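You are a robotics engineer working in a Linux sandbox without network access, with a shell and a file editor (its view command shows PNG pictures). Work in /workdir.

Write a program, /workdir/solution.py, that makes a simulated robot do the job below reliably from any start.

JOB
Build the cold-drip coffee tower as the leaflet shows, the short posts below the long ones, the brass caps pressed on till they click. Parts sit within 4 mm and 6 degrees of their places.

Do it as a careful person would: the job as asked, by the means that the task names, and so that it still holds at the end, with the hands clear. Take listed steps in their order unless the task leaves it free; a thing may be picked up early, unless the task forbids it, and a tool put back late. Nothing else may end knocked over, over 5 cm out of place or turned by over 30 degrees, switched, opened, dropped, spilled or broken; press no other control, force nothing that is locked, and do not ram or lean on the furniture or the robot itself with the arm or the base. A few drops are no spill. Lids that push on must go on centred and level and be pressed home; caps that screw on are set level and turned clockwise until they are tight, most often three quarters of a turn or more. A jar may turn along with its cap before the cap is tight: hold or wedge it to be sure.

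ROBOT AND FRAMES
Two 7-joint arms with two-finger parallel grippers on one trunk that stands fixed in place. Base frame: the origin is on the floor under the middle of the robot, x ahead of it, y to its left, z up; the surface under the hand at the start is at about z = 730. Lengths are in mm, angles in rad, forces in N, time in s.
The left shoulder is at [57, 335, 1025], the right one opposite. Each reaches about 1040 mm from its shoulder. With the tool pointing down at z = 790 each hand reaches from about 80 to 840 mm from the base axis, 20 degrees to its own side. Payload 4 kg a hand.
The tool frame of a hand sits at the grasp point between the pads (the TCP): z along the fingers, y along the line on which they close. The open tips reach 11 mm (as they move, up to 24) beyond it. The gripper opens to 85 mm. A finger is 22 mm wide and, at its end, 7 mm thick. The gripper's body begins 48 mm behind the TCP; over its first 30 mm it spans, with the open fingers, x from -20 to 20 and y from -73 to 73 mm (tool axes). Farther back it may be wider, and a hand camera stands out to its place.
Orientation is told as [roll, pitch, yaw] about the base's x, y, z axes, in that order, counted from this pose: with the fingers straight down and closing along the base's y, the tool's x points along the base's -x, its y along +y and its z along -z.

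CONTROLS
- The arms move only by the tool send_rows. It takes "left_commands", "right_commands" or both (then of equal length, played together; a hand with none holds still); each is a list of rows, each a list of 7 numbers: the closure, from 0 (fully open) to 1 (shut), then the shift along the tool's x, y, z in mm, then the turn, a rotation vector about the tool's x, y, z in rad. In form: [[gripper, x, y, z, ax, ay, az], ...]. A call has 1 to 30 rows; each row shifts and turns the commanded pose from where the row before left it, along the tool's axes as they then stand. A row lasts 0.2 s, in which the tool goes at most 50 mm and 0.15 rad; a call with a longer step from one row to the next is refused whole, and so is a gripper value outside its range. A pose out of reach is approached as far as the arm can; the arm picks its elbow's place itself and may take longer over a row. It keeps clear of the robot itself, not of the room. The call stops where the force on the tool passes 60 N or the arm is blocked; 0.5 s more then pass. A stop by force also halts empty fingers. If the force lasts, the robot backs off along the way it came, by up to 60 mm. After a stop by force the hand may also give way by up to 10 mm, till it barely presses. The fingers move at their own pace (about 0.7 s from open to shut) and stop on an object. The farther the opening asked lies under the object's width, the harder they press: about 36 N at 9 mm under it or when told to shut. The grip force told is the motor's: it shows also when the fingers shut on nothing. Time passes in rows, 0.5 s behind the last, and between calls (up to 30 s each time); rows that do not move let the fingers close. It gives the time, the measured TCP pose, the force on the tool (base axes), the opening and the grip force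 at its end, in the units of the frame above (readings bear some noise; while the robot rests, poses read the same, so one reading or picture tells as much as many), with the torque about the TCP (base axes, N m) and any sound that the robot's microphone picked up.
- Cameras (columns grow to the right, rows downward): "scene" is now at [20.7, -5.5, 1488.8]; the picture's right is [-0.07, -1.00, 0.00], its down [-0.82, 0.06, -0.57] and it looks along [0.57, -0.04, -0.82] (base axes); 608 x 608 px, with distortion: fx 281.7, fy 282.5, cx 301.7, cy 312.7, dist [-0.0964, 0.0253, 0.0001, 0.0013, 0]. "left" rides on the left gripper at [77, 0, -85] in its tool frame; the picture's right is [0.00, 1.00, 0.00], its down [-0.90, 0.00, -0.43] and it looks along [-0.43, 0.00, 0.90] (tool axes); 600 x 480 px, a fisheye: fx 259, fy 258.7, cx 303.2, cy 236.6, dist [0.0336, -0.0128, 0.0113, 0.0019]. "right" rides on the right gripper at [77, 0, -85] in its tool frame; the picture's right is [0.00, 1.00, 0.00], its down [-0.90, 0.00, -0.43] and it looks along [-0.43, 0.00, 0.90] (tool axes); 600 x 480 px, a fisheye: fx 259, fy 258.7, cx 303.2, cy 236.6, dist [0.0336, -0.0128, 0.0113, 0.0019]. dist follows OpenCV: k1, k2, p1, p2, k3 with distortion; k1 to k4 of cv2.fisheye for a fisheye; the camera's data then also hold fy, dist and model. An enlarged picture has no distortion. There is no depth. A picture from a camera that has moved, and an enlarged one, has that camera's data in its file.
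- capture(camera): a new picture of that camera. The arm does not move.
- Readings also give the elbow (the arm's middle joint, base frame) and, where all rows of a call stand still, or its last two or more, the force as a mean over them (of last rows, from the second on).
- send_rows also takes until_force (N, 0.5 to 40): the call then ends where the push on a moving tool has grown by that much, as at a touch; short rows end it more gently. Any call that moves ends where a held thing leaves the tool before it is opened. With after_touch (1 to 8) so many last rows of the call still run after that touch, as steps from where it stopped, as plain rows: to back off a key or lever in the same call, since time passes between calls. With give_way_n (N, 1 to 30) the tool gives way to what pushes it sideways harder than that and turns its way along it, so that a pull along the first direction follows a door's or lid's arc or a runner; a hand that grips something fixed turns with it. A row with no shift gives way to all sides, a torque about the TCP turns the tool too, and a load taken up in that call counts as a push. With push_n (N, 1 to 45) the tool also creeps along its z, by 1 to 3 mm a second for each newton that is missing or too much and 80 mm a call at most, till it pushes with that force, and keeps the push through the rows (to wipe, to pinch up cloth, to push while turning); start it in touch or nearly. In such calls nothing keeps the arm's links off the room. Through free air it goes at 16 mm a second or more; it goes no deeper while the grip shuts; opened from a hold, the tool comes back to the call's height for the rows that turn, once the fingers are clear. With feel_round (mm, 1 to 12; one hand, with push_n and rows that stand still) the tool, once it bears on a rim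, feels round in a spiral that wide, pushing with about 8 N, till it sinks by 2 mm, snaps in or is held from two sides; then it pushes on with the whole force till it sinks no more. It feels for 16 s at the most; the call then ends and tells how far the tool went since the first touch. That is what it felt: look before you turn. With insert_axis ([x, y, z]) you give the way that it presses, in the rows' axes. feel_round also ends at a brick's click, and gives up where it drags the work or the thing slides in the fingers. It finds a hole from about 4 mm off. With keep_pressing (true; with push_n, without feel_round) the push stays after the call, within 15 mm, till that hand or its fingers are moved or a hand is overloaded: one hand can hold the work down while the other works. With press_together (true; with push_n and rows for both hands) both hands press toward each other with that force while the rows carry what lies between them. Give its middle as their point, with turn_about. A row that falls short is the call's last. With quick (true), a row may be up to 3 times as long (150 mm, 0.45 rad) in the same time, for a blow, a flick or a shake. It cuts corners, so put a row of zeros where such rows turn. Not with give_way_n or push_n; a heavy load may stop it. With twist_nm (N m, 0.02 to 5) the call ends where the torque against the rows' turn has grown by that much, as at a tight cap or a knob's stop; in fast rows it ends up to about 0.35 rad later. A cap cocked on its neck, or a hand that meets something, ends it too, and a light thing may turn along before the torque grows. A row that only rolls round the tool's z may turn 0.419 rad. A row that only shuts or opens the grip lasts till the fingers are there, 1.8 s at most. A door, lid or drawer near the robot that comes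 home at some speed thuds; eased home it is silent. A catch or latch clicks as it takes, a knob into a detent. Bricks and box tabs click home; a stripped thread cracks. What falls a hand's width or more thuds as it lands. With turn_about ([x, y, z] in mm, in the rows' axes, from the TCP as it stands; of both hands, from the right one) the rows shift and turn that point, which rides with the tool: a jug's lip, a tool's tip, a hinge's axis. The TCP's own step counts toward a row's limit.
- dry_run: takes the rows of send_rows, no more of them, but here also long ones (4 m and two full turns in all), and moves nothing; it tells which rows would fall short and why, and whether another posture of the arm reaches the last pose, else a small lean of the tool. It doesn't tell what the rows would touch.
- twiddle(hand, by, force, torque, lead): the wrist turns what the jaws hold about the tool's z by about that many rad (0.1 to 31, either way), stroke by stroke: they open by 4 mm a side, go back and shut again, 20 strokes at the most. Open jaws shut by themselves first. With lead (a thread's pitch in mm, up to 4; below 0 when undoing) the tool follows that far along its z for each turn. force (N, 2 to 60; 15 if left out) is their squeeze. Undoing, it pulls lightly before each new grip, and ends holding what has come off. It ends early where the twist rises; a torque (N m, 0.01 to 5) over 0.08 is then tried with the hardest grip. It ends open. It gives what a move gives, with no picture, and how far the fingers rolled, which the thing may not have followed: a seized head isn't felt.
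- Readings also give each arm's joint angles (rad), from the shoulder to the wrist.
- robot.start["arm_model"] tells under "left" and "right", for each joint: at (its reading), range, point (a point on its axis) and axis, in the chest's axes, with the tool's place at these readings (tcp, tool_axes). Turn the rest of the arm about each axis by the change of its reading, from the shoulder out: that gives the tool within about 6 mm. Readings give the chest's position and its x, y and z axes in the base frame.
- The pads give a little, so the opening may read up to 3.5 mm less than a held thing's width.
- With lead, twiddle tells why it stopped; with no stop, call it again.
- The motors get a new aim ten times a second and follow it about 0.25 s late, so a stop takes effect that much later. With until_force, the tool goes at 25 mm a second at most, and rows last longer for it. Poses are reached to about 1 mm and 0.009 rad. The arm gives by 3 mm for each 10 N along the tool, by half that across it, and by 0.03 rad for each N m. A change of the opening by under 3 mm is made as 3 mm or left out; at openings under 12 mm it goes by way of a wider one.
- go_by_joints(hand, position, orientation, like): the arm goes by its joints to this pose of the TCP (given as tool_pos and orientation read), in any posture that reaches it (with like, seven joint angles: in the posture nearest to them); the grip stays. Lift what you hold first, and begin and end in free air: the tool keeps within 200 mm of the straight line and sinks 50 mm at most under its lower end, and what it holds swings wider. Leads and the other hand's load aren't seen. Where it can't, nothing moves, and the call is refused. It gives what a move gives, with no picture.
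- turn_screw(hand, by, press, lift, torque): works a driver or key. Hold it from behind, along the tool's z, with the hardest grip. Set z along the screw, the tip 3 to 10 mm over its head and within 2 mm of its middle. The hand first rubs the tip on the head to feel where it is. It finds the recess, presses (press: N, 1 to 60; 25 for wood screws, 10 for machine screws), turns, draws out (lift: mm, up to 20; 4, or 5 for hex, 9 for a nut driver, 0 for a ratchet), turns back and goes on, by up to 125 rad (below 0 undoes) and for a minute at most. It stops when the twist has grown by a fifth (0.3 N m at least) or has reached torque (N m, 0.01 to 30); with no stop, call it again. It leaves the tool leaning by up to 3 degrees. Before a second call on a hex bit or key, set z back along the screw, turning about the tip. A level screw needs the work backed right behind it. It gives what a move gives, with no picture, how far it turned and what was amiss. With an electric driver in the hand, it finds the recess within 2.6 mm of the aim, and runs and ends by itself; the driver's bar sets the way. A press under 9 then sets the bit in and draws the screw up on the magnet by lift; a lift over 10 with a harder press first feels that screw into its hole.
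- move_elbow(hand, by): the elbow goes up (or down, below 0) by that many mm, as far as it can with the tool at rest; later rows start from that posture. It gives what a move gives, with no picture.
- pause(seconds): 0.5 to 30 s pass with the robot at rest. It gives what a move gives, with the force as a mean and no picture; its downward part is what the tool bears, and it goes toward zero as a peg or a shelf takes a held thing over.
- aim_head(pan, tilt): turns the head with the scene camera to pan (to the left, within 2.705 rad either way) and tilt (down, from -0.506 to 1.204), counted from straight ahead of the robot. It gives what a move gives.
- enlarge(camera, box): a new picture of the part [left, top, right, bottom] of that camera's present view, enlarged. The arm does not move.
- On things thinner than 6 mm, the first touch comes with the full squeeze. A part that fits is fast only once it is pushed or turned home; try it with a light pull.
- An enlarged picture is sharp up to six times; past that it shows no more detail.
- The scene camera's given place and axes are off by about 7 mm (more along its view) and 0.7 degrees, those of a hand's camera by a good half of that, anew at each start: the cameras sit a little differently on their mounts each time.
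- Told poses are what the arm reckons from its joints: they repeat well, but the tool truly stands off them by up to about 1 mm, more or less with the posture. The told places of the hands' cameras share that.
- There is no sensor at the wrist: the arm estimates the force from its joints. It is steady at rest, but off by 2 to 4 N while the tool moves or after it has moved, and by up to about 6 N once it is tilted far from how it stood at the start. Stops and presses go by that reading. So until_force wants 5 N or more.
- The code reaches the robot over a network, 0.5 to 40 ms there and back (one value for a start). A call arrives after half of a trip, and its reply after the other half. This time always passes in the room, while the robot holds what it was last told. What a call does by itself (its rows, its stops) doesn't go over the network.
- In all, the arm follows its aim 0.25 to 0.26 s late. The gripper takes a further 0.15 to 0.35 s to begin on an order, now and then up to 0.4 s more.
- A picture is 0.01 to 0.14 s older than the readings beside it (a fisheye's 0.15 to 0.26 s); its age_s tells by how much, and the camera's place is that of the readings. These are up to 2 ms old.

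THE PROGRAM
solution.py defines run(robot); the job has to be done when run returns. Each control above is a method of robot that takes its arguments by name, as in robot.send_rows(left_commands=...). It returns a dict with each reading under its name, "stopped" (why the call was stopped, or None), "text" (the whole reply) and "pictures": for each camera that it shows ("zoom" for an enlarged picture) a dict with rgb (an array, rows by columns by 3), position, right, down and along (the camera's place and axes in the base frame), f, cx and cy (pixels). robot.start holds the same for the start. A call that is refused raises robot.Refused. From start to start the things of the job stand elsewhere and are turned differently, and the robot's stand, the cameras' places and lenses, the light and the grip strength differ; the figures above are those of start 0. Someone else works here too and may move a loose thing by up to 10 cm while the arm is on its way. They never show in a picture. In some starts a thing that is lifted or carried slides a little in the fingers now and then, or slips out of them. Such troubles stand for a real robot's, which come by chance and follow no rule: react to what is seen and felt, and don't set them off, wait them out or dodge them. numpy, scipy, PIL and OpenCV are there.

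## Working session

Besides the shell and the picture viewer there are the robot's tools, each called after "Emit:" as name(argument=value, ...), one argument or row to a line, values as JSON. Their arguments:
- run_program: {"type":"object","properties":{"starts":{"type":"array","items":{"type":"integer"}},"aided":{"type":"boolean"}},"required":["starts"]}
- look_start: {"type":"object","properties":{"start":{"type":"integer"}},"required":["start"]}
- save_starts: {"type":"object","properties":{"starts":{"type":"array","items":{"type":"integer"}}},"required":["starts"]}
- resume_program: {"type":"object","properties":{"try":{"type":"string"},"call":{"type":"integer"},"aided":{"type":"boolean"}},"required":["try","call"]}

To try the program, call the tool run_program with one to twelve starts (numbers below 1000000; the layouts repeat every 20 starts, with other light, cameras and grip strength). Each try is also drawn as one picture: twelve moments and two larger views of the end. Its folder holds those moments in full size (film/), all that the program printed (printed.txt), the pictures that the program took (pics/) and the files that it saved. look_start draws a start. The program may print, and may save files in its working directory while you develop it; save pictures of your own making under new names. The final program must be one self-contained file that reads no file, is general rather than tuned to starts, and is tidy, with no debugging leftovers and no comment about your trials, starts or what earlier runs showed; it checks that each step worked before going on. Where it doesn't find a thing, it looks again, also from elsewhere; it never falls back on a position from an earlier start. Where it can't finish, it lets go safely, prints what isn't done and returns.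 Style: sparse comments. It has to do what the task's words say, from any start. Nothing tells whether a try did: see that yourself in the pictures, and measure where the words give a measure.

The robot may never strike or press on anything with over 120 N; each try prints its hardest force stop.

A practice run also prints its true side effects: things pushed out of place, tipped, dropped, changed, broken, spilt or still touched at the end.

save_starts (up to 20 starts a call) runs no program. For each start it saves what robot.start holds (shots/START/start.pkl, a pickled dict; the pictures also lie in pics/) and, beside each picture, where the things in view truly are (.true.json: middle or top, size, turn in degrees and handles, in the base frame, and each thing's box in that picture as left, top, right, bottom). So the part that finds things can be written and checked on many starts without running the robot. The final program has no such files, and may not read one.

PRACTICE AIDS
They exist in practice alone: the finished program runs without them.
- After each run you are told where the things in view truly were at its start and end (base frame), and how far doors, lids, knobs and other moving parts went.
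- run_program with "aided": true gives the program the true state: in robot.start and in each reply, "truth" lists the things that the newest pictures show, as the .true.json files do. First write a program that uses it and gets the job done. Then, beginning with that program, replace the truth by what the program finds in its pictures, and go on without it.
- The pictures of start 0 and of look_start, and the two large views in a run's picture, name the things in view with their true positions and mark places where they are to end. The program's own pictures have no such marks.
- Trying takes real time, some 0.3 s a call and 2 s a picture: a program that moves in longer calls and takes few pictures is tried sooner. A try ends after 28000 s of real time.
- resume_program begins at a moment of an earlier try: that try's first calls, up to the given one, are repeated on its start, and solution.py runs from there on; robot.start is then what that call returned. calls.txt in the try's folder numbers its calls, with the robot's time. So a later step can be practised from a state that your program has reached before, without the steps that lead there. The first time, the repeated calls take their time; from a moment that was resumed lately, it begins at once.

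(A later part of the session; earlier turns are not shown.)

```bash
cd /workdir; cat src/5_*.py
```

```text
# ---------------------------------------------------------------- finding things on the table

PLAN_STEP = 4.0
PLAN = np.stack(np.meshgrid(np.arange(180, 1400, PLAN_STEP), np.arange(-800, 800, PLAN_STEP), TABLE_Z,
                            indexing='ij'), -1)[:, :, 0]


def above(value, limit, softness):
    return 0.5 + 0.5 * np.tanh((value - limit) / softness)


def materials(view):
    """How much each pixel looks like each material, judged against the table's blue."""
    colours = log_colours(cv2.GaussianBlur(np.float32(view.picture['rgb']), (0, 0), 1.2))
    pixels = view.project(PLAN)
    seen = sample(colours, pixels)[view.shows(pixels)]
    seen = seen[seen[:, 2] > np.percentile(seen[:, 2], 30)]
    blue = seen[:, 1] - seen[:, 0]
    red, blue, light = np.moveaxis(colours - np.median(seen[blue > np.percentile(blue, 80)], 0), -1, 0)
    warm, yellow = above(red, 0.25, 0.05), above(-blue, 1.05 * red, 0.07)
    brass = above(-blue, 0.62, 0.08) * above(-blue, 1.5 * red, 0.1)
    table = above(blue - red, -0.17, 0.05)
    size = int(0.12 * view.picture['f']) | 1
    around = cv2.blur(table * blue, (size, size)) / (cv2.blur(table, (size, size)) + 1e-3)
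    return {'table': table, 'dark': warm * (1 - yellow), 'pale': warm * yellow * (1 - brass), 'brass': brass,
            'white': (1 - table) * (1 - warm) * above(light, 0.1, 0.1),
            'glass': above(around - blue, 0.025, 0.025) * above(blue - red, -0.26, 0.04)}


def largest_patch(mask, opening):
    mask = cv2.morphologyEx(mask.astype(np.uint8), cv2.MORPH_OPEN, np.ones((opening, opening), np.uint8))
    count, labels, stats, _ = cv2.connectedComponentsWithStats(mask)
    if count < 2:
        return np.zeros((0, 2), np.float32)
    return np.float32(PLAN[labels == 1 + stats[1:, cv2.CC_STAT_AREA].argmax()][:, :2])


def on_plan(view, image):
    pixels = view.project(PLAN)
    return sample(np.float32(image), pixels) * view.shows(pixels)


def find_table(view):
    """The middle of the table's top as a pose, and its half sizes."""
    patch = largest_patch(cv2.blur(on_plan(view, materials(view)['table']), (3, 3)) > 0.5, 3)
    if len(patch) * PLAN_STEP ** 2 < 1e5:
        raise Trouble('the table is not in sight')
    yaw = (np.radians(cv2.minAreaRect(patch)[2]) + np.pi / 4) % (np.pi / 2) - np.pi / 4
    local = patch @ turn(2, yaw)[:2, :2]
    low, high = np.percentile(local, [0.2, 99.8], axis=0)
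    low[0] = np.percentile(local[(local[:, 1] < low[1] + 60) | (local[:, 1] > high[1] - 60), 0], 0.5)
    return spun(yaw) @ pose([*(low + high) / 2, TABLE_Z]), (high - low) / 2 + PLAN_STEP / 2


def within(frame, half, points, margin=0.0):
    return (np.abs(carry(inverse(frame), points)[..., :2]) < half[:2] + margin).all(-1)


def find_leaflet(view, table):
    """A box round the standing leaflet, or None."""
    white = cv2.morphologyEx(on_plan(view, materials(view)['white']), cv2.MORPH_CLOSE, np.ones((9, 9))) > 0.4
    patch = largest_patch(white & within(*table, PLAN, -10), 3)
    if len(patch) * PLAN_STEP ** 2 < 6000:
        return None
    corners = cv2.convexHull(patch)[:, 0]
    sides = np.roll(corners, -1, 0) - corners
    sides = unit(sides[np.abs(sides[:, 1]) > 2 * np.abs(sides[:, 0])])
    axes = [turn(2, np.arctan(-x / y)) for x, y in sides]
    front = min(axes, key=lambda a: (patch @ a[:2, 0]).mean() - (patch @ a[:2, 0]).min())
    local = patch @ front[:2, :2]
    foot = local[:, 0].min()
    left, right = np.percentile(local[local[:, 0] < foot + 80, 1], [100, 0])
    return pose(front @ [foot + 95, (left + right) / 2, TABLE_Z], front), np.array([103, (left - right) / 2 + 10, 320])


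def resting_poses(shape):
    """The poses in which a shape can lie still with its middle over the origin; standing comes first."""
    corners = shape.bodies[0].corners - [0, shape.height / 2]
    hull = cv2.convexHull(np.float32(np.vstack([corners, corners * [-1, 1]])))[:, 0]
    found = [pose()]
    for a, b in zip(hull, np.roll(hull, -1, 0)):
        along = unit(b - a)
        out = along[::-1] * [1, -1]
        if out[0] > -1e-6 and out[1] > -0.99 and a @ along < 3 and b @ along > -3 and (b - a) @ along > 9:
            tilt = np.arctan2(out[0], -out[1])
            found.append(pose(UP * (a @ out), turn(1, tilt)) @ pose(-UP * shape.height / 2))
    return found


RACK_SLOTS = [(shape, np.array([x, y, 14.0])) for shape, x in ((LONG_POST, 30), (SHORT_POST, -30)) for y in (-60, 0, 60)]
RACK_HALF, BLOCK_HALF = np.array([55, 85, 14.0]), np.array([70, 32, 38.0])
BLOCK_HOLE, FLASK_RISE, VALVE_RISE = 37.0, 26.0, 6.0
FULL_TURN = np.arange(0, 2 * np.pi, np.pi / 10)


class Finder:
    """Looks for shapes in one view; what has been found is blanked out for later searches."""
    STEP = 2.5

    def __init__(self, view, table):
        self.view, self.found = view, []
        self.maps, self.edges = materials(view), edge_field(view, 0.9, 1.2)
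        x, y = (np.arange(-half, half, self.STEP) for half in table[1])
        self.grid = np.stack(np.meshgrid(x, y, 0, indexing='ij'), -1)[:, :, 0]
        self.table = table[0]
        self.places = carry(self.table, self.grid.reshape(-1, 3))

    def claim(self, part):
        self.found.append(part)
        for radius, low, high in part.shape.hull:
            rims = np.vstack([circle(radius + 1, z, 8)[0] for z in (low, high)])
            shadow = cv2.convexHull(np.int32(np.clip(self.view.project(carry(part.frame, rims)), -5000, 5000)))
            for name, image in self.maps.items():
                if (name == 'glass') == (part.shape.material == 'glass'):
                    cv2.fillConvexPoly(image, shadow, 0)

    def read(self, image, points):
        pixels = self.view.project(points.reshape(-1, 3))
        values = [sample(image, some[None])[0] for some in np.array_split(pixels, len(pixels) // 30000 + 1)]
        return (np.concatenate(values) * self.view.shows(pixels)).reshape(points.shape[:-1])

    def nearby(self, material, points, reach):
        """The share of a material round each point."""
        size = 2 * int(reach * self.view.scale(points.mean(0))) + 1
        return self.read(cv2.blur(self.maps[material], (size, size)), points)

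    def scores(self, shape, rest, places):
        """Fit of colour and outline for a shape that rests so at each of the places."""
        scores, probes = np.zeros(len(places)), carry(rest, shape.balls()[:, :3])
        some = np.flatnonzero(self.nearby(shape.material, places + probes.mean(0), shape.radius) > 0.08)
        for other in self.found:
            if not is_lying(other.frame):
                room = other.shape.radius + min(shape.radius, 23) - 5
                some = some[(np.linalg.norm(places[some, :2] - other.frame[:2, 3], axis=1) > room)
                            | (np.abs(places[some, 2] - other.middle[2]) > other.shape.height / 2 + 30)]
        if not len(some):
            return scores
        colour = self.read(self.maps[shape.material], places[some, None] + probes[::1 + len(probes) // 50]).mean(1)
        some, colour = some[colour > 0.25], colour[colour > 0.25]
        tiles = np.round(places[some, :2] / 70) @ [1, 1000]
        for tile in np.unique(tiles):
            frames, tint = shifted(rest, places[some[tiles == tile]]), colour[tiles == tile]
            points, tangents = outline(shape, frames[tint.argmax()], self.view, spacing=10)
            if len(points) >= 8:
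                scores[some[tiles == tile]] = match(self.view, self.edges, frames, points, tangents) * np.sqrt(tint)
        return scores

    def best(self, shape, rests, places):
        """The best score and pose among all these resting poses and places."""
        found = [(0.0, None)]
        for rest in rests if len(places) else ():
            scores = self.scores(shape, rest, places)
            found.append((scores.max(), shifted(rest, places[scores.argmax()])))
        return max(found, key=lambda f: f[0])

    def denies(self, part, others):
        """Whether the part's place is in plain sight and the part is not there."""
        clear, whole = (len(outline(part.shape, part.frame, self.view, some)[0]) for some in (others, ()))
        framed = self.view.shows(self.view.project(carry(part.frame, part.shape.balls()[:, :3])), 10).all()
        if not framed or clear < max(0.7 * whole, 8) or not in_sight(self.view.eye, part.middle[None], self.view.balls)[0]:
            return False
        middle = part.middle * [1, 1, 0]
        return self.best(part.shape, [shifted(part.frame, -middle)], middle + level_grid(7.5, 2.5))[0] < 0.8 * part.shape.telling

    def rack(self, slots):
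        """The best score and pose of the rack, going by the posts in these slots."""
        maps = {shape: np.float32(self.scores(shape, pose(slot * UP), self.places)).reshape(self.grid.shape[:2])
                for shape, slot in dict(slots).items()}
        found = []
        for yaw in np.arange(0, 2 * np.pi, 0.03):
            total = sum(cv2.warpAffine(maps[shape], np.c_[np.eye(2), -(turn(2, yaw) @ slot)[1::-1] / self.STEP],
                                       self.grid.shape[1::-1]) for shape, slot in slots)
            found.append((total.max() / len(slots), self.table @ pose(self.grid.reshape(-1, 3)[total.argmax()], turn(2, yaw))))
        return max(found, key=lambda f: f[0])

    def block(self, flask):
        """The pose of the block that the flask stands in; the flask is at its +x end."""
        frames = pose([*flask.frame[:2, 3], TABLE_Z], turn(2, np.arange(0, 2 * np.pi, 0.03))) @ pose([-BLOCK_HOLE, 0, 0])
        top = np.array([(x, y, BLOCK_HALF[2]) for x in range(-66, 20, 6) for y in (-26, 26)])
        wood = self.read(self.maps['pale'] + self.maps['brass'], carry(frames, top)).mean(1)
        fit = wood - 0.3 * self.read(self.maps['pale'], carry(frames, top * [1, 1.4, 1])).mean(1)
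        return frames[np.convolve(np.tile(fit, 3), np.ones(7), 'same')[len(fit):2 * len(fit)].argmax()]


class Room:
    """What is known of the table and the things on it."""
    ORDER = [BASE, SHELF, SHELF, VALVE, FILTER, STOPPER, FLASK, CYLINDER, CARAFE, CAP, CAP, CAP]

    def __init__(self):
        self.table = self.leaflet = self.rack = self.block = None
        self.posts = [Part(shape, None, lost=True) for shape, _ in RACK_SLOTS]
        self.parts = self.posts + [Part(shape, None, lost=True) for shape in self.ORDER]
        self.base = self.parts[len(self.posts)]

    def standing(self, *but):
        return [p for p in self.parts if not p.lost and not p.held and p not in but]

    def furnish(self, view):
        self.table = find_table(view)
        self.leaflet = find_leaflet(view, self.table)

    def obstacles(self, *but, arms=np.zeros((0, 4)), top=True):
        frame, (deep, wide) = self.table
        boxes = [(frame @ pose([0, -wide - 508, 0]), [2000, 500, 2000]), (frame @ pose([deep + 500, 0, 0]), [500, 2000, 2000]),
                 (frame @ pose([0, wide + 520, -300]), [deep, 500, 330]), (pose([-20, 0, 900]), [130, 190, 700])]
        boxes += [(frame @ pose([0, 0, -50]), [deep, wide, 50])] if top else []
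        boxes += [box for box in (self.leaflet, (self.rack, RACK_HALF), (self.block, BLOCK_HALF)) if box and box[0] is not None]
        cylinders = [(p.frame, *c) for p in self.standing(*but) for c in p.shape.hull]
        pegs = [] if self.base.frame is None else [self.base.frame @ pose(place + BASE_TOP * UP) for place in POST_PLACES]
        pegs += [] if self.rack is None else [self.rack @ pose(slot) for _, slot in RACK_SLOTS]
        return Obstacles(boxes, cylinders + [(peg, 5, 0, PEG_LENGTH) for peg in pegs], arms)

    def tops(self):
        """The places on the base, the shelves and the rack where a dropped part may lie."""
        disc = level_grid(85, Finder.STEP)
        tops = [carry(p.frame, disc + UP * (BASE_TOP if p is self.base else SHELF_THICKNESS)) for p in self.standing() if p.shape.flat]
        if self.rack is not None:
            board = level_grid(102, Finder.STEP)
            tops.append(carry(self.rack, board[within(pose(), RACK_HALF, board)] + UP * RACK_HALF[2]))
        return np.vstack([np.zeros((0, 3)), *tops])

    def tower(self):
        """The base and the short posts on it as one part."""
        posts = [Body(post_profile(100), carry(inverse(self.base.frame), p.frame[None, :3, 3])[0])
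                 for p in self.posts if p.built and p.shape is SHORT_POST]
        hull = [(BASE.radius, 0, 120)] if posts else BASE.hull
        return Part(replace(BASE, bodies=BASE.bodies + posts, hull=hull), self.base.frame)

    def put(self, part, frame):
        """Notes where a part has been found; the base takes along what is built on it."""
        if part is self.base and part.frame is not None:
            frame = frame @ spun(THIRD * np.round(yaw_of(inverse(frame) @ part.frame) / THIRD))
            for other in self.parts:
                if other.built:
                    other.frame = frame @ inverse(part.frame) @ other.frame
        part.frame, part.lost, part.refuted = frame, False, False

    def take_stock(self, view):
        """Confirms the parts at their places in a wide view and searches for those that are not there."""
        finder = Finder(view, self.table)

        def is_doubtful(part):
            return not part.held and not part.built and (part.lost or finder.denies(part, self.standing(part)))

        racked = [(p, slot) for p, slot in zip(self.posts, RACK_SLOTS) if not p.taken]
        if len(racked) > 2 and sum(is_doubtful(p) for p, _ in racked) > 1:
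            score, frame = finder.rack([slot for _, slot in racked])
            if score > 0.3:
                self.rack = frame
                for part, (_, slot) in racked:
                    self.put(part, frame @ pose(slot))
        doubtful = [part for part in self.parts if is_doubtful(part)]
        missing = self.search_all(finder, doubtful, self.standing(*doubtful))
        dropped = [part for part in missing if part.taken]
        if dropped:
            finder = Finder(view, self.table)
            finder.places = self.tops()
            self.search_all(finder, dropped, [p for p in self.standing(*missing) if not p.shape.flat])
        for part in missing:
            part.refuted = False
        self.seat_valve()

    def search_all(self, finder, wanted, known):
        """Searches among the known parts for the wanted ones, and gives those still missing."""
        for part in known:
            finder.claim(part)
        for upset in (False, True):
            wanted = [part for part in wanted if not self.search_for(finder, part, upset)]
        return wanted

    def seat_valve(self):
        """A valve at the block's second hole stands in it, and shows better how the block lies."""
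        valve, flask = (next(p for p in self.parts if p.shape is shape) for shape in (VALVE, FLASK))
        if self.block is None or valve.lost or valve.taken or flask.lost or flask.taken:
            return
        if apart(valve.frame, self.block @ pose([-BLOCK_HOLE, 0, 0])) < 35:
            x, y = flask.frame[:2, 3] - valve.frame[:2, 3]
            self.block = pose([*(valve.frame + flask.frame)[:2, 3] / 2, TABLE_Z], turn(2, np.arctan2(y, x)))
            valve.frame = pose([*valve.frame[:2, 3], TABLE_Z + VALVE_RISE])

    def search_for(self, finder, part, upset):
        """Looks for a part in its usual attitude, or upset; tells whether it was found."""
        shape, places, rests = part.shape, finder.places, resting_poses(part.shape)
        if part.refuted:
            places = places[np.linalg.norm(places[:, :2] - part.middle[:2], axis=1) > 12]
        elif not part.lost:
            places = places[np.linalg.norm(places[:, :2] - part.middle[:2], axis=1) < 130]
        if (shape is CAP) == upset:
            options = [(rests[:1], places)]
            if shape is FLASK:
                options.append(([pose(UP * FLASK_RISE)], places[finder.nearby('pale', places + UP * BLOCK_HALF[2], 40) > 0.15]))
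            if part in self.posts and self.rack is not None:
                options.append((rests[:1], carry(self.rack, np.vstack([slot + level_grid(2.5, 2.5) for _, slot in RACK_SLOTS]))))
        else:
            options = [([spun(yaw) @ rest for rest in rests[1:] for yaw in (FULL_TURN if is_lying(rest) else [0])], places)]
        if upset and (part.frame is None or shape.flat):
            return False
        found = [finder.best(shape, *option) for option in options]
        score, frame = found[-1] if found[-1][0] >= shape.telling else found[0]
        if score < shape.telling:
            return False
        if shape.flat:
            frame = search(shape, frame @ spun(np.arange(0, THIRD, 0.04)), level_grid(3, 1.5), finder.view, 1.5, finder.found)[0]
        self.put(part, frame)
        if shape is FLASK and not part.taken and frame[2, 3] > TABLE_Z + 9 and not is_lying(frame):
            self.block = finder.block(part)
        finder.claim(part)
        return True
```

```bash
cd /workdir; cat src/6_*.py src/7_*.py
```

```text
# ---------------------------------------------------------------- driving the arms

SWIVELS = (-0.7, -0.35, 0.0, 0.3, 0.6, 0.9)


class Link:
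    """The robot and its latest readings."""

    def __init__(self, robot):
        self.robot, self.now, self.cameras = robot, dict(robot.start), dict(robot.start['pictures'])
        self.heard = []

    def call(self, control, **arguments):
        try:
            reply = getattr(self.robot, control)(**arguments)
        except self.robot.Refused as refusal:
            raise Trouble(f'{control} was refused: {refusal}')
        self.now.update(reply)
        self.heard += re.findall(r'\w+', ' '.join(re.findall(r'heard:(.*)', reply['text'])))
        return reply

    def capture(self, camera):
        return self.call('capture', camera=camera)['pictures'][camera]

    def enlarge(self, camera, centre, size):
        """A square enlargement, moved as far as needed to lie within the camera's picture."""
        whole = np.array(self.cameras[camera]['rgb'].shape[1::-1])
        size = min(size, whole.min())
        corner = np.clip(centre - size / 2, 0, whole - size)
        box = [int(v) for v in (*corner, *(corner + size))]
        return self.call('enlarge', camera=camera, box=box)['pictures']['zoom']


class Arm:
    def __init__(self, link, name, room):
        self.link, self.name, self.room, self.other = link, name, room, None
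        self.side = 1 if name == 'left' else -1
        self.rest = np.array([-0.2 if name == 'left' else 0.05, 0.2, 0, 1.25, 0, 0.7, 1.2])
        self.fix, self.calibrated = np.zeros(6), False
        self.mounts = [inverse(self.tool) @ View(link.cameras[name], self.fix).told]
        self.aim, self.opening = self.tool, FULL_GAP
        self.load = self.hold = self.grip = None        # the part in the fingers, its pose in the tool frame, its grip

    def reading(self, what):
        return np.array(self.link.now[f'{self.name}_{what}'], float)

    @property
    def tool(self):
        return pose(self.reading('tool_pos'), Rotation.from_euler('xyz', self.reading('orientation')).as_matrix() @ FINGERS_DOWN)

    @property
    def q(self):
        return self.reading('joint angles')

    @property
    def gap(self):
        return float(self.reading('finger_gap'))

    @property
    def mount(self):
        """The camera's told pose in the tool frame, averaged over all pictures."""
        mean = np.mean(self.mounts, 0)
        return pose(mean[:3, 3], Rotation.from_matrix(mean[:3, :3]).as_matrix())

    def balls(self):
        return hand_balls(self.gap, self.load and moved_balls(self.hold, self.load.shape.balls()))

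    def obstacles(self, *but, top=True):
        """The room and the other arm in its rest posture."""
        tool, joints = forward(self.other.side, self.other.rest)
        hand = np.vstack([BODY_BALLS[BODY_BALLS[:, 3] > 21], [(0, y, -30, 55) for y in (-25, 25)]])
        return self.room.obstacles(*but, arms=np.vstack([moved_balls(tool, hand), np.c_[link_balls(joints)]]), top=top)

    def postures(self, paths, obstacles, near=None):
        """For each path of tool poses the cost and joint angles of the best posture along it."""
        choices = [(swivel, sign) for swivel in SWIVELS for sign in (1, -1)]
        q = np.stack([backward(self.side, paths, np.full(paths.shape[:-2], s), sign) for s, sign in choices])
        cost = awkwardness(q).max(-1) + np.array([1.5 * (s - 0.1) ** 2 + 0.5 * (sign < 0) for s, sign in choices])[:, None]
        cost[~(np.abs(np.diff(q, axis=-2)).sum(-2).max(-1) < 1.2)] = np.inf
        fit = np.isfinite(cost)
        if fit.any():
            room = obstacles.link_clearance(forward(self.side, q[fit])[1]).min(-1)
            cost[fit] += np.where(room > 15, np.maximum(0, 45 - room) / 4, np.inf) \
                + 0.3 * np.abs(q[fit][:, 0] - self.rest) @ [1, 1, 1, 0, 1, 0, 0.5]
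            cost[fit] += 0 if near is None else 8 * np.abs(q[fit][:, 0] - near).max(1)
        best = cost.argmin(0), np.arange(len(paths))
        return cost[best], q[best]

    def check_load(self):
        if self.load and (self.gap < 4 or 'left the tool' in str(self.link.now.get('stopped'))):
            part, self.load = self.load, None
            part.frame, part.held, part.lost = self.tool @ self.hold, False, True
            raise Trouble(f'the {part.shape.name} slipped out of the fingers')

    def jump(self, tool, like):
        """One move by the joints."""
        angles = Rotation.from_matrix(tool[:3, :3] @ FINGERS_DOWN).as_euler('xyz')
        reply = self.link.call('go_by_joints', hand=self.name, position=tool[:3, 3].tolist(),
                               orientation=angles.tolist(), like=like.tolist())
        self.aim = self.tool if reply['stopped'] else tool
        self.check_load()
        if reply['stopped']:
            raise Trouble(f'the {self.name} arm was stopped: {reply["stopped"]}')

    def travel(self, goal, tool=None):
        """Goes to a posture along a clear route."""
        self.other.park()
        self.follow(goal, tool)

    def follow(self, goal, tool=None):
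        route = find_route(self.side, self.q, goal, self.balls(), self.obstacles(), self.rest)
        legs = [q for a, b in zip(route, route[1:]) for q in short_legs(self.side, a, b)]
        for q in legs:
            self.jump(tool if q is legs[-1] and tool is not None else forward(self.side, q)[0], q)

    def park(self):
        if np.abs(self.q - self.rest).max() > 0.15:
            self.follow(self.rest)

    def rows(self, steps, **options):
        rows = [[1 - self.opening / FULL_GAP, *map(float, step)] for step in steps]
        return self.link.call('send_rows', **{f'{self.name}_commands': rows}, **options)

    def glide(self, goal, stride=15.0, **options):
        """Moves straight to a tool pose; tells whether it got there without a stop."""
        shift, swing = goal[:3, 3] - self.aim[:3, 3], rotation_between(self.aim, goal)
        count = int(min(max(np.linalg.norm(shift) / stride, np.linalg.norm(swing) / 0.06) + 1, 30))
        axes = [self.aim[:3, :3] @ Rotation.from_rotvec(swing * k / count).as_matrix() for k in range(count)]
        reply = self.rows([np.r_[shift @ a, swing] / count for a in axes], **options)
        self.aim = self.tool if reply['stopped'] else goal
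        self.check_load()
        return not reply['stopped']

    def move(self, goal, stride=15.0):
        if not self.glide(goal, stride):
            raise Trouble(f'the {self.name} hand met something')

    def relax(self):
        """Stops pressing on whatever the hand bears on."""
        self.glide(self.tool)

    def open_to(self, gap):
        self.opening = float(np.clip(gap, 0, FULL_GAP))
        self.rows(np.zeros((1, 6)))

    def look(self, points=None, settle=True):
        """A view from the hand's camera, enlarged to the given points; its tool is the hand's exact pose."""
        if settle:
            time.sleep(0.5)
        if points is None:
            picture = self.link.capture(self.name)
        else:
            whole = View(self.link.cameras[self.name], self.fix)
            whole.frame = self.tool @ self.mount @ nudge(self.fix)
            pixels = np.clip(whole.project(points), 0, whole.image.shape[1::-1])
            picture = self.link.enlarge(self.name, (pixels.min(0) + pixels.max(0)) / 2, max(np.ptp(pixels, axis=0).max(), 100))
        view = View(picture, self.fix, moved_balls(self.tool, finger_balls(self.gap)))
        self.mounts.append(inverse(self.tool) @ view.told)
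        view.tool = view.told @ inverse(self.mount)
        self.check_load()
        return view


def surround(part, margin, frame=None):
    """Points round a part, to frame a picture of it."""
    rims = [circle(r + margin, z, 30)[0] for r, low, high in part.shape.hull for z in (low - margin / 2, high + margin / 2)]
    return carry(part.frame if frame is None else frame, np.vstack(rims))


def calibrate(sightings, sigmas, part_sigma):
    """The camera's fix that best explains sightings (view, part, pose as seen); the parts are moved too."""
    parts = list({part: 0 for _, part, _ in sightings})
    marks = []
    for view, part, seen in sightings:
        points, tangents = outline(part.shape, seen, view, spacing=20)
        marks.append((view, parts.index(part), points, *in_picture(view, seen, points, tangents), view.scale(seen[:3, 3])))

    def placed(x, k):
        dx, dy, yaw = x[6 + 3 * k:9 + 3 * k] * part_sigma
        return shifted(parts[k].frame, [dx, dy, 0]) @ spun(yaw / 60)

    def misses(x):
        for view, k, points, pixels, normals, scale in marks:
            view.frame = view.told @ nudge(x[:6] * sigmas)
            yield ((view.project(carry(placed(x, k), points)) - pixels) * normals).sum(1) / scale

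    def costs(x, slack):
        return np.concatenate([x] + [miss / (1 + (miss / slack) ** 2) ** 0.25 * 15 / len(miss) ** 0.5 for miss in misses(x)])

    x = np.zeros(6 + 3 * len(parts))
    for slack in (10, 0.4):
        x = least_squares(costs, x, args=(slack,)).x
    error = np.median(np.abs(np.concatenate(list(misses(x)))))
    return x[:6] * sigmas, {part: placed(x, k) for k, part in enumerate(parts)}, error
# ---------------------------------------------------------------- choosing a grasp

@dataclass(eq=False)
class Grip:
    width: float
    height: float           # of the grasp point on the part's axis
    depth: float            # how far the finger tips reach past that point
    leans: tuple            # angles in degrees between the fingers and the axis
    spare: float = 7        # room on each side of the open fingers
    offset: float = 0       # of the grasp point along the line of closing
    cost: float = 0

    @property
    def opening(self):
        return min(self.width + 2 * self.spare, FULL_GAP)

    def tool(self, lean, spin):
        """The tool's pose in the part's frame."""
        return pose([0, self.offset, self.height], leaning(0, np.radians(lean), spin)) \
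            @ pose([0, 0, self.depth - tip_reach(self.width)])


GRIPS = {
    SHORT_POST: [Grip(20, 82, 14, (20, 30, 40, 60, 75)), Grip(20, 75, 5, (70, 60), cost=8)],
    LONG_POST: [Grip(20, 118, 14, (20, 30, 40, 60, 75)), Grip(20, 105, 5, (70, 60), cost=8)],
    CARAFE: [Grip(68, 24, 10, (55, 65, 45)), Grip(47.5, 80, 10, (30, 20, 45, 60, 90), cost=5)],
    CYLINDER: [Grip(54, 70, 14, (35, 25, 45, 60, 75))],
    FILTER: [Grip(14, 78, 7, (20, 10, 30, 45), spare=6)],
    VALVE: [Grip(52, 42, 6, (25, 35, 15, 45), spare=6), Grip(52, 46, 5, (60,), spare=6, cost=8)],
    FLASK: [Grip(71, 56, 10, (60, 70, 80)), Grip(43, 108, 6, (35, 45, 25, 60), cost=5)],
    STOPPER: [Grip(14, 25, 4.5, (30, 20, 40), spare=6), Grip(50, 12, 5, (45, 60, 75), cost=8)],
    CAP: [Grip(19, 16.5, 5, (70, 80, 60), spare=6)],
    SHELF: [Grip(68, 1 + 11 * np.sin(np.radians(lean)), 0, (lean,), spare=9, offset=offset, cost=lean / 5)
            for lean in (0, 6, 12, 18, 24, 30) for offset in (-51, 51)],
}
# Further grips that serve only to turn a part round on the table.
TURNING_GRIPS = {
    SHORT_POST: [Grip(20, 60, 5, (90, 105, 120))], LONG_POST: [Grip(20, 80, 5, (90, 105, 120))],
    CARAFE: [Grip(68, 20, 8, (90, 120, 135))], CYLINDER: [Grip(54, 45, 8, (90, 120, 135))],
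    FILTER: [Grip(14, 78, 3, (75, 90, 105))], VALVE: [Grip(52, 36, 4, (90, 120, 135))],
    FLASK: [Grip(71, 50, 8, (90, 120))], STOPPER: [Grip(50, 9, 3, (90, 120))],
    CAP: [Grip(19, 11, 5, (90, 105, 115), spare=6)], SHELF: [],
}
SPINS = np.arange(24) * np.pi / 12
LOOK_BACK, LEAVE_BACK, LIFT, HOVER = 80.0, 60.0, 60.0, 22.0
DETOUR_COST = 20


@dataclass
class Seat:
    """Where a part is to go: its pose there, how deep it goes in, and the parts that take it."""
    frame: np.ndarray
    depth: float
    takers: list
    mouth: np.ndarray       # points on the rims or pins that it has to meet


@dataclass
class Plan:
    cost: float
    taking_cost: float
    seat: Seat
    arm: Arm
    grip: Grip
    on_part: np.ndarray     # the tool's pose in the part's frame
    posture: np.ndarray     # for the look before the grasp


def backed(tool, distance):
    return tool @ pose([0, 0, -distance])


def crowding(obstacles, paths, balls, least=2.0):
    """A cost for how near the hand comes to things along each path."""
    room = obstacles.hand_clearance(paths, balls).min(-1)
    return np.where(room > least, 12 * np.maximum(0, 1 - room / 22) ** 2, np.inf)


def path_costs(arm, paths, balls, obstacles):
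    cost, q = arm.postures(paths[:, [0, len(paths[0]) // 2, -1]], obstacles)
    fit = np.isfinite(cost)
    if fit.any():
        cost[fit] += crowding(obstacles, paths[fit], balls)
    return cost, q[:, 0]


def clears_table(tools, grip):
    tips = np.array([(x, y, tip_reach(grip.width)) for x in (-11, 11) for y in (-grip.opening / 2, grip.opening / 2)])
    rest = hand_balls(grip.opening)[PAD_BALLS:]
    return (carry(tools, tips)[..., 2].min(-1) > TABLE_Z + 0.6) \
        & ((carry(tools, rest[:, :3])[..., 2] - rest[:, 3]).min(-1) > TABLE_Z + 5)


def taking(arm, part, grip, on_part):
    """Costs and first postures for taking a part with the tool at these poses on it."""
    tools = part.frame @ on_part
    paths = np.stack([backed(tools, LOOK_BACK), backed(tools, LOOK_BACK / 3), tools,
                      raised(tools, LIFT / 3), raised(tools, LIFT)], 1)
    cost, q = path_costs(arm, paths, hand_balls(grip.opening), arm.obstacles(part, top=False))
    return np.where(clears_table(tools, grip), cost, np.inf), q


def placing(arm, part, grip, hold, seat):
    """Costs, first postures and the part's spins for all ways to set a part so held on its seat."""
    spins = SPINS[::8] if part.shape is SHELF else SPINS
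    tools = seat.frame @ spun(spins) @ inverse(hold)
    paths = np.stack([raised(tools, seat.depth + HOVER), raised(tools, seat.depth / 2), tools,
                      backed(tools, LEAVE_BACK / 3), backed(tools, LEAVE_BACK)], 1)
    obstacles = arm.obstacles(part, *[taker for taker, _ in seat.takers if taker.shape is not BASE], top=False)
    cost, q = path_costs(arm, paths, hand_balls(grip.opening), obstacles)
    return np.where(clears_table(raised(tools, 2), grip), cost, np.inf), q, spins


def plans_for(arms, part, seat):
    """All ways to take a part where it is and set it on a seat."""
    plans = []
    for arm in arms:
        across = max(0, -arm.side * part.frame[1, 3]) / 60
        for grip in GRIPS[part.shape] + ([] if seat.takers else TURNING_GRIPS[part.shape]):
            for rank, lean in enumerate(grip.leans):
                for spin in (np.pi,) if part.shape is CAP and seat.takers else (np.pi, 0):
                    on_part = spun(SPINS) @ grip.tool(lean, spin)
                    first, q = taking(arm, part, grip, on_part)
                    if np.isfinite(first).any():
                        kinds = on_part[:8 if part.shape is SHELF else 1]
                        second = [placing(arm, part, grip, inverse(tool), seat)[0].min() for tool in kinds]
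                        cost = first + np.resize(second, len(SPINS)) + grip.cost + rank + across + 6 * (spin == 0)
                        plans += [Plan(cost[k], first[k], seat, arm, grip, on_part[k], q[k]) for k in np.flatnonzero(cost < np.inf)]
    return plans


def table_seat(frame):
    return Seat(frame, 34, [], frame[None, :3, 3])


def spare_seats(room, part):
    """Roomy spots on the table for a part: standing, or else lying with its top toward the robot."""
    frame, (deep, wide) = room.table
    spots = carry(frame, np.array([(x, y, 0) for x in np.arange(80 - deep, -40, 20) for y in np.arange(130 - wide, wide - 80, 20)]))
    space = room.obstacles(part, top=False).distance(spots + 15 * UP) - part.shape.radius
    worth = np.minimum(space, 80) - np.abs(spots[:, 0] - 540) / 10 - np.abs(np.abs(spots[:, 1]) - 230) / 15 \
        + np.minimum(np.linalg.norm(spots - room.base.frame[:3, 3], axis=1), 260) / 5
    best = [np.where(side * spots[:, 1] > 0, worth, -999).argmax() for side in (1, -1)]
    best = sorted([k for k in best if space[k] > 15], key=lambda k: -worth[k])
    standing, *others = resting_poses(part.shape)
    rests = ([] if part.shape is CAP else [standing]) + [spun(np.pi) @ rest for rest in others if is_lying(rest)][:1]
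    return [table_seat(shifted(rest, spots[k])) for rest in rests for k in best]


def plan_move(arms, part, seat, attempt):
    """The best way to bring a part to its seat, or else to a spot from which that is easier."""
    plans, rng = plans_for(arms, part, seat), np.random.default_rng(attempt)
    for spare in spare_seats(arms[0].room, part):
        if min([plan.cost for plan in plans], default=np.inf) > DETOUR_COST + 12:
            plans += [replace(plan, cost=plan.cost + DETOUR_COST) for plan in plans_for(arms, part, spare)]
    if not plans:
        raise Cornered(f'no hand can take the {part.shape.name} there')
    return min(plans, key=lambda plan: plan.cost + 3 * attempt * rng.random())


def blocking(arms, part, seat):
    """The loose neighbour without which a cornered part can be taken."""
    loose = [p for p in arms[0].room.standing(part) if p.shape is not BASE and not p.built]
    loose.sort(key=lambda p: np.linalg.norm(p.middle - part.middle))
    for neighbour in loose[:4]:
        neighbour.lost = True
        plans = plans_for(arms, part, seat)
        neighbour.lost = False
        if plans:
            return neighbour
    return loose[0] if loose else part


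def peeking(arm, goal, seat, posture):
    """A tool pose near the one over the seat from which the camera sees the seat past the held part."""
    over, radius = raised(goal, seat.depth + HOVER) @ inverse(arm.hold), arm.load.shape.radius
    shifts = np.array([turn(2, way) @ [far * (radius + 12), 0, high] for way in SPINS[::2]
                       for far in (0.4, 0.8, 1.3, 1.8) for high in (0, 40)])
    tools, balls, obstacles = shifted(over, shifts), arm.balls(), arm.obstacles()
    seen = np.array([in_sight((tool @ arm.mount)[:3, 3], seat.mouth, moved_balls(tool, balls)).mean() for tool in tools])
    paths = np.stack([tools, shifted(over, shifts / 2)], 1)
    cost, q = arm.postures(paths, obstacles, near=posture)
    cost += crowding(obstacles, paths, balls, least=5) / 2 + np.linalg.norm(shifts, axis=1) / 15 - 25 * seen
    return (tools[cost.argmin()], q[cost.argmin(), 0]) if cost.min() < np.inf else (over, posture)
```

```bash
cd /workdir; cat src/8_*.py src/9_*.py
```

```text
# ---------------------------------------------------------------- surveying

# The views of the base that calibrate a hand's camera: change of heading, lean, spin, distance.
CALIBRATION_VIEWS = [(0, 0.55, 1, 230), (0, 0.35, 1, 130), (0, 0.3, 0.5, 150), (0, 0.3, 1.5, 150), (-0.6, 0.65, 1, 150)]
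HAND_CAMERA_SIGMAS = np.array([3, 3, 6, 0.006, 0.006, 0.006])
SCENE_CAMERA_SIGMAS = 2.3 * HAND_CAMERA_SIGMAS


class Surveyor:
    """Calibrates the cameras and keeps the room's contents up to date."""

    def __init__(self, link, room, arms):
        self.link, self.room, self.arms = link, room, arms
        self.scene_fix, self.overview = np.zeros(6), None

    def scene_view(self):
        """The whole table with the arms out of the way, joined from enlargements by the head's camera."""
        for arm in self.arms:
            arm.park()
        self.link.call('aim_head', pan=0, tilt=0.92)
        time.sleep(0.5)
        self.overview = self.link.capture('scene')
        whole = View(self.overview, self.scene_fix)
        if self.room.table is None:
            self.room.furnish(whole)
        frame, (deep, wide) = self.room.table
        corners = [(x, y, z) for x in (-deep, 0.7 * deep) for y in (-wide, wide) for z in (0, 60)]
        pixels = whole.project(carry(frame, np.array(corners)))
        size, low, high = 0.44 * whole.picture['f'], pixels.min(0) - 4, pixels.max(0) + 4
        u, v = (np.linspace(a + size / 2, b - size / 2, int((b - a) / (0.92 * size)) + 1) for a, b in zip(low, high))
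        return View(stitch([self.link.enlarge('scene', np.array([a, b]), size) for a in u for b in v]), self.scene_fix)

    @staticmethod
    def face(arm, target, swing, lean, spin, distance, clearance=45):
        """Points the hand at a target from a distance, or from higher up if need be; tells whether it could."""
        x, y = target[:2] - [59, arm.side * 335]
        axes = leaning(np.arctan2(y, x) + arm.side * swing, lean, spin * np.pi)
        tools, obstacles = raised(backed(pose(target, axes), distance), np.arange(0, 150, 15.0)), arm.obstacles()
        cost, q = arm.postures(tools[:, None], obstacles)
        usable = (cost < 12) & (obstacles.hand_clearance(tools, arm.balls()) > clearance)
        if usable.any():
            arm.travel(q[usable.argmax(), 0])
        return usable.any()

    def calibrate_hand(self, arm):
        """Finds how the hand's camera sits from views of the base and the shelves, and gives the parts so measured."""
        room, base, sightings = self.room, self.room.base, []
        for stance in CALIBRATION_VIEWS:
            if not self.face(arm, base.frame[:3, 3] + 40 * UP, *stance, clearance=45 if sightings else 75):
                continue
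            for part in room.standing():
                if part.shape.flat and unit(part.middle - arm.tool[:3, 3]) @ (arm.tool @ arm.mount)[:3, 2] > 0.55:
                    known = any(part is s[1] for s in sightings)
                    view = arm.look(surround(part, 15 if known else 35), settle=part is base)
                    frame, fit = (settle if known else locate)(part, view, 15 if known else 40, room.standing(part),
                                                                 (3, 3, 3, 0.01, 0.01, 0.05))
                    if fit > 0.6:
                        part.frame = part.frame if known else pose([*frame[:2, 3], TABLE_Z], turn(2, yaw_of(frame)))
                        sightings.append((view, part, frame))
                    elif part is base and sum(s[1] is base for s in sightings) < 3:
                        raise Trouble('the base is not where it was')
        if sum(s[1] is base for s in sightings) < 3:
            raise Trouble(f'the {arm.name} camera did not get enough views of the base')
        fix, frames, error = calibrate(sightings, HAND_CAMERA_SIGMAS, 10)
        if error > 0.5:
            raise Trouble(f'the views of the {arm.name} camera do not agree')
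        arm.fix, arm.calibrated = fix, True
        for part, frame in frames.items():
            room.put(part, frame)
        return list(frames)

    def calibrate_scene(self, anchors, first_frames):
        """Finds how the head's camera sits from parts that a hand has measured, and takes stock afresh."""
        room, view, sightings = self.room, self.scene_view(), []
        for part in anchors:
            seen, fit = settle(Part(part.shape, first_frames[part]), view, 3, [], (3, 3, 0, 0, 0, 0.05))
            if fit > 0.4:
                sightings.append((view, part, seen @ spun(THIRD * np.round(yaw_of(inverse(seen) @ part.frame) / THIRD))))
        if sightings:
            self.scene_fix = calibrate(sightings, SCENE_CAMERA_SIGMAS, 0.01)[0]
        for part in room.standing(*anchors):
            part.frame, part.lost = None, True
        room.furnish(View(self.overview, self.scene_fix))
        room.take_stock(View(view.picture, self.scene_fix))

    def get_ready(self):
        left, right = self.arms
        self.survey([self.room.base])
        if not left.calibrated:
            first_frames = {part: part.frame for part in self.room.standing()}
            self.calibrate_scene(self.calibrate_hand(left), first_frames)
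        self.calibrate_hand(right)

    def survey(self, wanted):
        """Looks the table over again, and through the hands' cameras while a wanted part stays lost."""
        self.room.take_stock(self.scene_view())
        self.seek(wanted)

    def seek(self, wanted):
        frame, (deep, wide) = self.room.table
        spots = list(carry(frame, np.array([(x * deep, y * wide, 0) for x in (-0.6, 0.1) for y in (-0.65, 0, 0.65)])))
        spots = [p.middle * [1, 1, 0] + TABLE_Z * UP for p in wanted if p.lost and p.frame is not None] + spots
        for spot in spots:
            for arm in sorted(self.arms, key=lambda arm: -arm.side * spot[1]):
                if any(p.lost for p in wanted) and not arm.load and self.face(arm, spot, 0, 0.6, 1, 270, clearance=75):
                    self.room.take_stock(arm.look())
        for part in wanted:
            if part.lost:
                raise Trouble(f'the {part.shape.name} is nowhere to be seen')

    def measure_base(self):
        """Finds the base, and with it the tower, in a close view by an empty hand."""
        base, tower = self.room.base, self.room.tower()
        others = [p for p in self.room.standing(base) if not (p.built and p.shape is SHORT_POST)]
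        for arm in [arm for arm in self.arms if not arm.load]:
            for lean, distance in ((0.8, 200), (1.05, 230), (0.55, 230)):
                if self.face(arm, base.frame[:3, 3] + 40 * UP, 0, lean, 1, distance):
                    frame, fit = locate(tower, arm.look(surround(tower, 35)), 30, others)
                    if fit > 0.5:
                        return self.room.put(base, frame)
        raise Trouble('the base is not where it was')


# ---------------------------------------------------------------- building

@dataclass
class Step:
    shape: Shape
    height: float           # of the part's foot over the table
    depth: float            # how far it goes into or over what takes it
    takers: list            # the steps whose parts take it; BASE for the base
    post: int = None        # which of the three post places it has


STEPS = [Step(CARAFE, 20, 4, [BASE]), *[Step(SHORT_POST, 20, 18, [BASE], k) for k in range(3)],
         Step(SHELF, 120, 28, [1, 2, 3]), Step(CYLINDER, 120, 12, [4]), Step(FILTER, 137, 73, [5]),
         *[Step(LONG_POST, 132, 16, [1 + k], k) for k in range(3)],
         Step(SHELF, 272, 28, [7, 8, 9]), *[Step(CAP, 284, 16, [7 + k], k) for k in range(3)],
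         Step(VALVE, 252, 32, [10]), Step(FLASK, 288, 12, [14]), Step(STOPPER, 390, 8, [15])]
ATTEMPTS = 8
# Where a part that sticks is tried next: ahead of the hand and to its left.
PROBES = [(0, 0), (2, 0), (-2, 0), (0, 2), (0, -2), (4, 0), (-4, 0), (2.5, 2.5), (2.5, -2.5), (-2.5, 2.5), (-2.5, -2.5)]


class Builder:
    def __init__(self, robot):
        self.link, self.room = Link(robot), Room()
        self.arms = left, right = [Arm(self.link, name, self.room) for name in ('left', 'right')]
        left.other, right.other = right, left
        self.surveyor = Surveyor(self.link, self.room, self.arms)
        self.built, self.post_places, self.origin = {BASE: self.room.base}, None, None
        self.done = 0

    # ---- taking

    def approach(self, part, seat, attempt):
        """Brings a hand before the part, measures the part from there and gives the plan that holds."""
        for _ in range(4):
            plan, planned = plan_move(self.arms, part, seat, attempt), part.frame
            arm = plan.arm
            arm.travel(plan.posture)
            arm.open_to(plan.grip.opening)
            frame, fit = locate(part, arm.look(surround(part, 25)), 20, self.room.standing(part))
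            self.confirm(part, frame, fit)
            if np.linalg.norm(rotation_between(planned, frame)) < 0.25 \
                    and taking(arm, part, plan.grip, plan.on_part[None])[0][0] < plan.taking_cost + 5:
                return plan
        raise Trouble(f'the {part.shape.name} looks different from each side')

    @staticmethod
    def confirm(part, frame, fit):
        if fit < part.shape.convincing:
            part.lost = part.refuted = True
            raise Trouble(f'the {part.shape.name} is not where it was')
        part.frame = frame

    def take(self, part, plan):
        """Grips the part before the hand and lifts it."""
        arm, grip = plan.arm, plan.grip
        try:
            arm.move(backed(part.frame @ plan.on_part, 25))
            self.confirm(part, *settle(part, arm.look(surround(part, 8)), 3, self.room.standing(part)))
            if not arm.glide(part.frame @ plan.on_part, 6, until_force=8):
                raise Trouble(f'the hand met something on its way to the {part.shape.name}')
            arm.open_to(0)
            view = arm.look(surround(part, 8))
            if abs(arm.gap - grip.width) > 6:
                raise Trouble(f'the fingers did not close on the {part.shape.name}')
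            gripped = inverse(view.tool) @ settle(part, view, 3, [], (1.5, 1.5, 0, 0.005, 0.005, 0.03), (-0.04, 0, 0.04))[0]
            arm.load, arm.grip, arm.hold = part, grip, gripped
            part.held, part.taken, self.origin = True, True, table_seat(part.frame)
            arm.move(raised(arm.aim, LIFT), 8)
            self.check_hold(arm, arm.look(surround(part, 12, arm.tool @ arm.hold)))
        except Trouble:
            if not arm.load:
                arm.open_to(grip.opening)
                arm.glide(backed(arm.aim, LEAVE_BACK))
            raise

    def fetch(self, part, seat, attempt, may_clear=True):
        """Takes a part for its seat, unless it is on it; if need be, moves a neighbour or turns the part round first."""
        for _ in range(4):
            try:
                plan = self.approach(part, seat, attempt)
            except Cornered:
                if not may_clear:
                    raise
                self.set_aside(blocking(self.arms, part, seat), attempt)
                continue
            if seat.takers and np.linalg.norm((part.frame - seat.frame)[:3, 3]) < 4:
                return plan.arm
            self.take(part, plan)
            if plan.seat is seat:
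                return plan.arm
            self.put_down(plan.arm, plan.seat)
        raise Trouble(f'the {part.shape.name} cannot be taken so that it goes on its seat')

    def set_aside(self, part, attempt):
        for spare in spare_seats(self.room, part):
            with suppress(Cornered):
                return self.put_down(self.fetch(part, spare, attempt, may_clear=False), spare)
        raise Trouble(f'the {part.shape.name} is in the way and cannot be moved')

    @staticmethod
    def check_hold(arm, view):
        """Measures how the part sits in the fingers; tells whether it has slid."""
        shape, believed, closing = arm.load.shape, view.tool @ arm.hold, view.tool[:3, 1]
        pinch = carry(view.tool, UP[None] * (tip_reach(arm.gap) - arm.grip.depth))[0]
        level = pose(pinch, turn(2, np.arctan2(-closing[0], closing[1])))
        in_pads, twist = level_grid(14, 1)[:, [0, 2, 1]] @ level[:3, :3].T, 0.02 * shape.flat
        tilts = level @ pose(axes=turn(1, np.arange(-6, 7) * 0.04)) @ inverse(level) @ believed
        slides = [([believed], np.outer(np.arange(15), -UP), (0, 0.5, 2, 0, 0, 0), 0.05),
                  ([believed], in_pads, (2, 0.5, 2, 0.005, 0.01, twist), 0.1),
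                  (tilts, in_pads, (2, 0.5, 2, 0.01, 0.04, twist), 0.15)]
        fits = [rate(shape, believed, view)]
        for frames, shifts, sigmas, doubt in slides:
            frame, fit = refine(shape, search(shape, frames, shifts, view, 1)[0], view, sigmas, level)
            fits.append((frame, fit - doubt))
        frame = best_fit(fits)[0]
        arm.hold = inverse(view.tool) @ frame
        return np.abs(carry(frame - believed, shape.balls()[:, :3])).max() > 2

    # ---- setting down

    def aim_at(self, arm, view, goal, seat):
        """The goal, moved by as much as the view shows the takers to stand off their places."""
        held, offsets, missed = Part(arm.load.shape, view.tool @ arm.hold), [], False
        for taker, nominal in seat.takers:
            others = [*self.room.standing(taker), held]
            if len(outline(taker.shape, taker.frame, view, others)[0]) >= 30:
                frame, fit = settle(taker, view, 5, others, (1, 1, 0, 0, 0, 0.01))
                if fit < 0.6 * taker.shape.convincing:
                    missed = True
                else:
                    taker.frame = frame
                    offsets.append(frame[:3, 3] - nominal[:3, 3] if len(seat.takers) > 1
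                                   else (frame @ inverse(nominal) @ goal - goal)[:3, 3])
        if missed and not offsets:
            raise Trouble(f'the seat of the {held.shape.name} is not where it was')
        return shifted(goal, np.mean(offsets, 0) * [1, 1, 0]) if offsets else goal

    def line_up(self, arm, seat):
        """Holds the part just over its seat; gives the pose that it is to reach and by how much the arm misses its aim."""
        part = arm.load
        for _ in range(4):
            cost, q, spins = placing(arm, part, arm.grip, arm.hold, seat)
            k = (cost + 0.5 * np.abs(q - arm.q).max(1)).argmin()
            if not np.isfinite(cost[k]):
                break
            goal = seat.frame @ spun(spins[k])
            tool, posture = peeking(arm, goal, seat, q[k])
            arm.travel(posture, tool)
            view = arm.look(np.vstack([surround(part, 6, arm.tool @ arm.hold), *[seat.mouth + d for d in level_grid(20, 20)]]))
            if self.check_hold(arm, view):
                continue
            goal = self.aim_at(arm, view, goal, seat)
            arm.move(raised(goal, seat.depth + HOVER) @ inverse(arm.hold))
            arm.jump(raised(goal, seat.depth + 8) @ inverse(arm.hold), arm.q)
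            view = arm.look(surround(part, 10, arm.tool @ arm.hold))
            if not self.check_hold(arm, view):
                return goal, (view.tool @ arm.hold - goal)[:3, 3] * [1, 1, 0]
            arm.move(raised(arm.aim, HOVER))
        raise Trouble(f'the {part.shape.name} does not sit in the fingers as it should')

    def set_down(self, arm, seat):
        """Lowers the held part onto its seat, trying again a little to the side where it sticks, and lets go."""
        part, (goal, miss) = arm.load, self.line_up(arm, seat)
        heading = turn(2, np.arctan2(arm.aim[1, 2], arm.aim[0, 2]))
        for probe in PROBES:
            tool = shifted(goal, heading @ [*probe, 0] - 0.7 * miss) @ inverse(arm.hold)
            arm.jump(raised(tool, seat.depth + 4), arm.q)
            arm.glide(raised(tool, -6), 4, until_force=12)
            arm.relax()
            height_left = (arm.tool @ arm.hold - goal)[2, 3]
            if height_left < min(4, 0.6 * seat.depth):
                part.frame, part.held, arm.load = goal, False, None
                return arm.open_to(arm.grip.opening)
            arm.glide(raised(arm.aim, seat.depth + 10 - height_left), 8)
        raise Trouble(f'the {part.shape.name} stuck on the way to its seat')

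    def withdraw(self, arm, part):
        """Backs the hand away from a part that it has let go, and checks that the part stays."""
        arm.glide(backed(arm.aim, LEAVE_BACK), 10)
        view, others = arm.look(surround(part, 10)), self.room.standing(part)
        frame, fit = refine(part.shape, part.frame, view, (1, 1, 0, 0, 0, 0.01 * part.shape.flat), others=others)
        self.confirm(part, frame, 2 * fit)

    def press_home(self, arm, cap):
        """Presses on a cap with the side of the shut fingers till it clicks."""
        axes, start = arm.aim[:3, :3], arm.aim
        side = -axes[:, 0] * np.sign(axes[2, 0])
        on_top = pose(cap.frame[:3, 3] + (CAP.height + 0.5) * UP - 11 * side - (tip_reach(0) - 14) * axes[:, 2], axes)
        arm.move(raised(start, CAP.height + 4))
        arm.opening = 0
        arm.move(raised(on_top, 6), 4)
        for force in (30, 40):
            if not self.has_clicked():
                arm.glide(raised(on_top, -force), 2.5, until_force=force)
                arm.relax()
        arm.glide(raised(on_top, 10))
        return self.has_clicked()

    def has_clicked(self):
        sounds = [sound for sound in self.link.heard if sound in ('snap', 'click', 'pop')]
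        return bool(sounds) and sounds[-1] != 'pop'

    def put_down(self, arm, seat):
        part = arm.load
        self.set_down(arm, seat)
        self.withdraw(arm, part)

    def put_back(self):
        """Sets what a hand holds where it came from, or else on a free spot of the table."""
        for arm in self.arms:
            for seat in [self.origin, *spare_seats(self.room, arm.load)] if arm.load else ():
                with suppress(Trouble):
                    if arm.load:
                        self.put_down(arm, seat)

    # ---- the steps

    def nominal(self, number):
        """Where a step's part belongs, given the base as it now stands."""
        if number is BASE:
            return self.room.base.frame
        step = STEPS[number]
        return self.room.base.frame @ pose(UP * step.height + (0 if step.post is None else self.post_places[step.post]))

    def seat_for(self, number):
        step, frame = STEPS[number], self.nominal(number)
        on_pins = step.shape is SHELF or step.post is not None
        rim = circle(5 if on_pins else step.shape.hull[0][0], step.depth, 8)[0]
        mouth = np.vstack([rim + place for place in POST_PLACES]) if step.shape is SHELF else rim
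        return Seat(frame, step.depth, [(self.built[k], self.nominal(k)) for k in step.takers], carry(frame, mouth))

    def choose(self, shape, attempt):
        """A loose part of this shape: one that was dropped, or else the farthest, comes first."""
        loose = [p for p in self.room.parts if p.shape is shape and not p.built]
        if all(p.lost for p in loose):
            self.surveyor.seek(loose[:1])
        found = sorted([p for p in loose if not p.lost], key=lambda p: (not p.taken, -p.frame[0, 3]))
        return found[attempt // 3 % len(found)]

    def do_step(self, number, attempt):
        if attempt:
            self.recover()
        seat, holder = self.seat_for(number), next((arm for arm in self.arms if arm.load), None)
        part = holder.load if holder else self.choose(STEPS[number].shape, attempt)
        arm = holder or self.fetch(part, seat, attempt)
        try:
            if arm.load:
                self.link.heard = []
                self.set_down(arm, seat)
            clicked = part.shape is not CAP or self.press_home(arm, part)
            self.withdraw(arm, part)
        except Trouble:
            if part.lost and apart(part.frame, seat.frame) < 15:
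                self.room.put(part, seat.frame)
            raise
        if not clicked:
            raise Trouble('the cap did not click')
        part.built, self.built[number] = True, part

    def recover(self):
        """Lets things come to rest, frees the hands and looks at the table and the tower again."""
        self.link.call('pause', seconds=1.5)
        base, was_holding = self.room.base.frame, any(arm.load for arm in self.arms)
        self.put_back()
        self.surveyor.survey([self.room.base])
        if was_holding or self.room.base.frame is not base:
            self.surveyor.measure_base()

    def get_ready(self, attempt):
        for arm in self.arms if self.room.table is None else ():
            arm.jump(forward(arm.side, arm.rest)[0], arm.rest)
        self.surveyor.get_ready()
        self.post_places = POST_PLACES[np.argsort(-carry(self.room.base.frame, POST_PLACES)[:, 0])]
        with suppress(Trouble):
            self.surveyor.seek(self.room.parts)

    def build(self):
        persist(self.get_ready)
        while self.done < len(STEPS):
            persist(partial(self.do_step, self.done))
            self.done += 1

    def stand_clear(self):
        """Puts back what a hand still holds and takes the hands away."""
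        self.put_back()
        for arm in self.arms:
            with suppress(Trouble):
                arm.park()


def persist(action):
    """Tries an action till it works, telling it how many attempts have failed."""
    for attempt in range(ATTEMPTS):
        try:
            return action(attempt)
        except Trouble as trouble:
            print(f'Trouble: {trouble}.')
    raise Trouble(f'{ATTEMPTS} attempts at a step failed')


def run(robot):
    builder = Builder(robot)
    try:
        builder.build()
        print('The tower is built.')
    except Trouble as trouble:
        print(f'Stopped: {trouble}. Not in place:', ', '.join(step.shape.name for step in STEPS[builder.done:]))
    builder.stand_clear()
```

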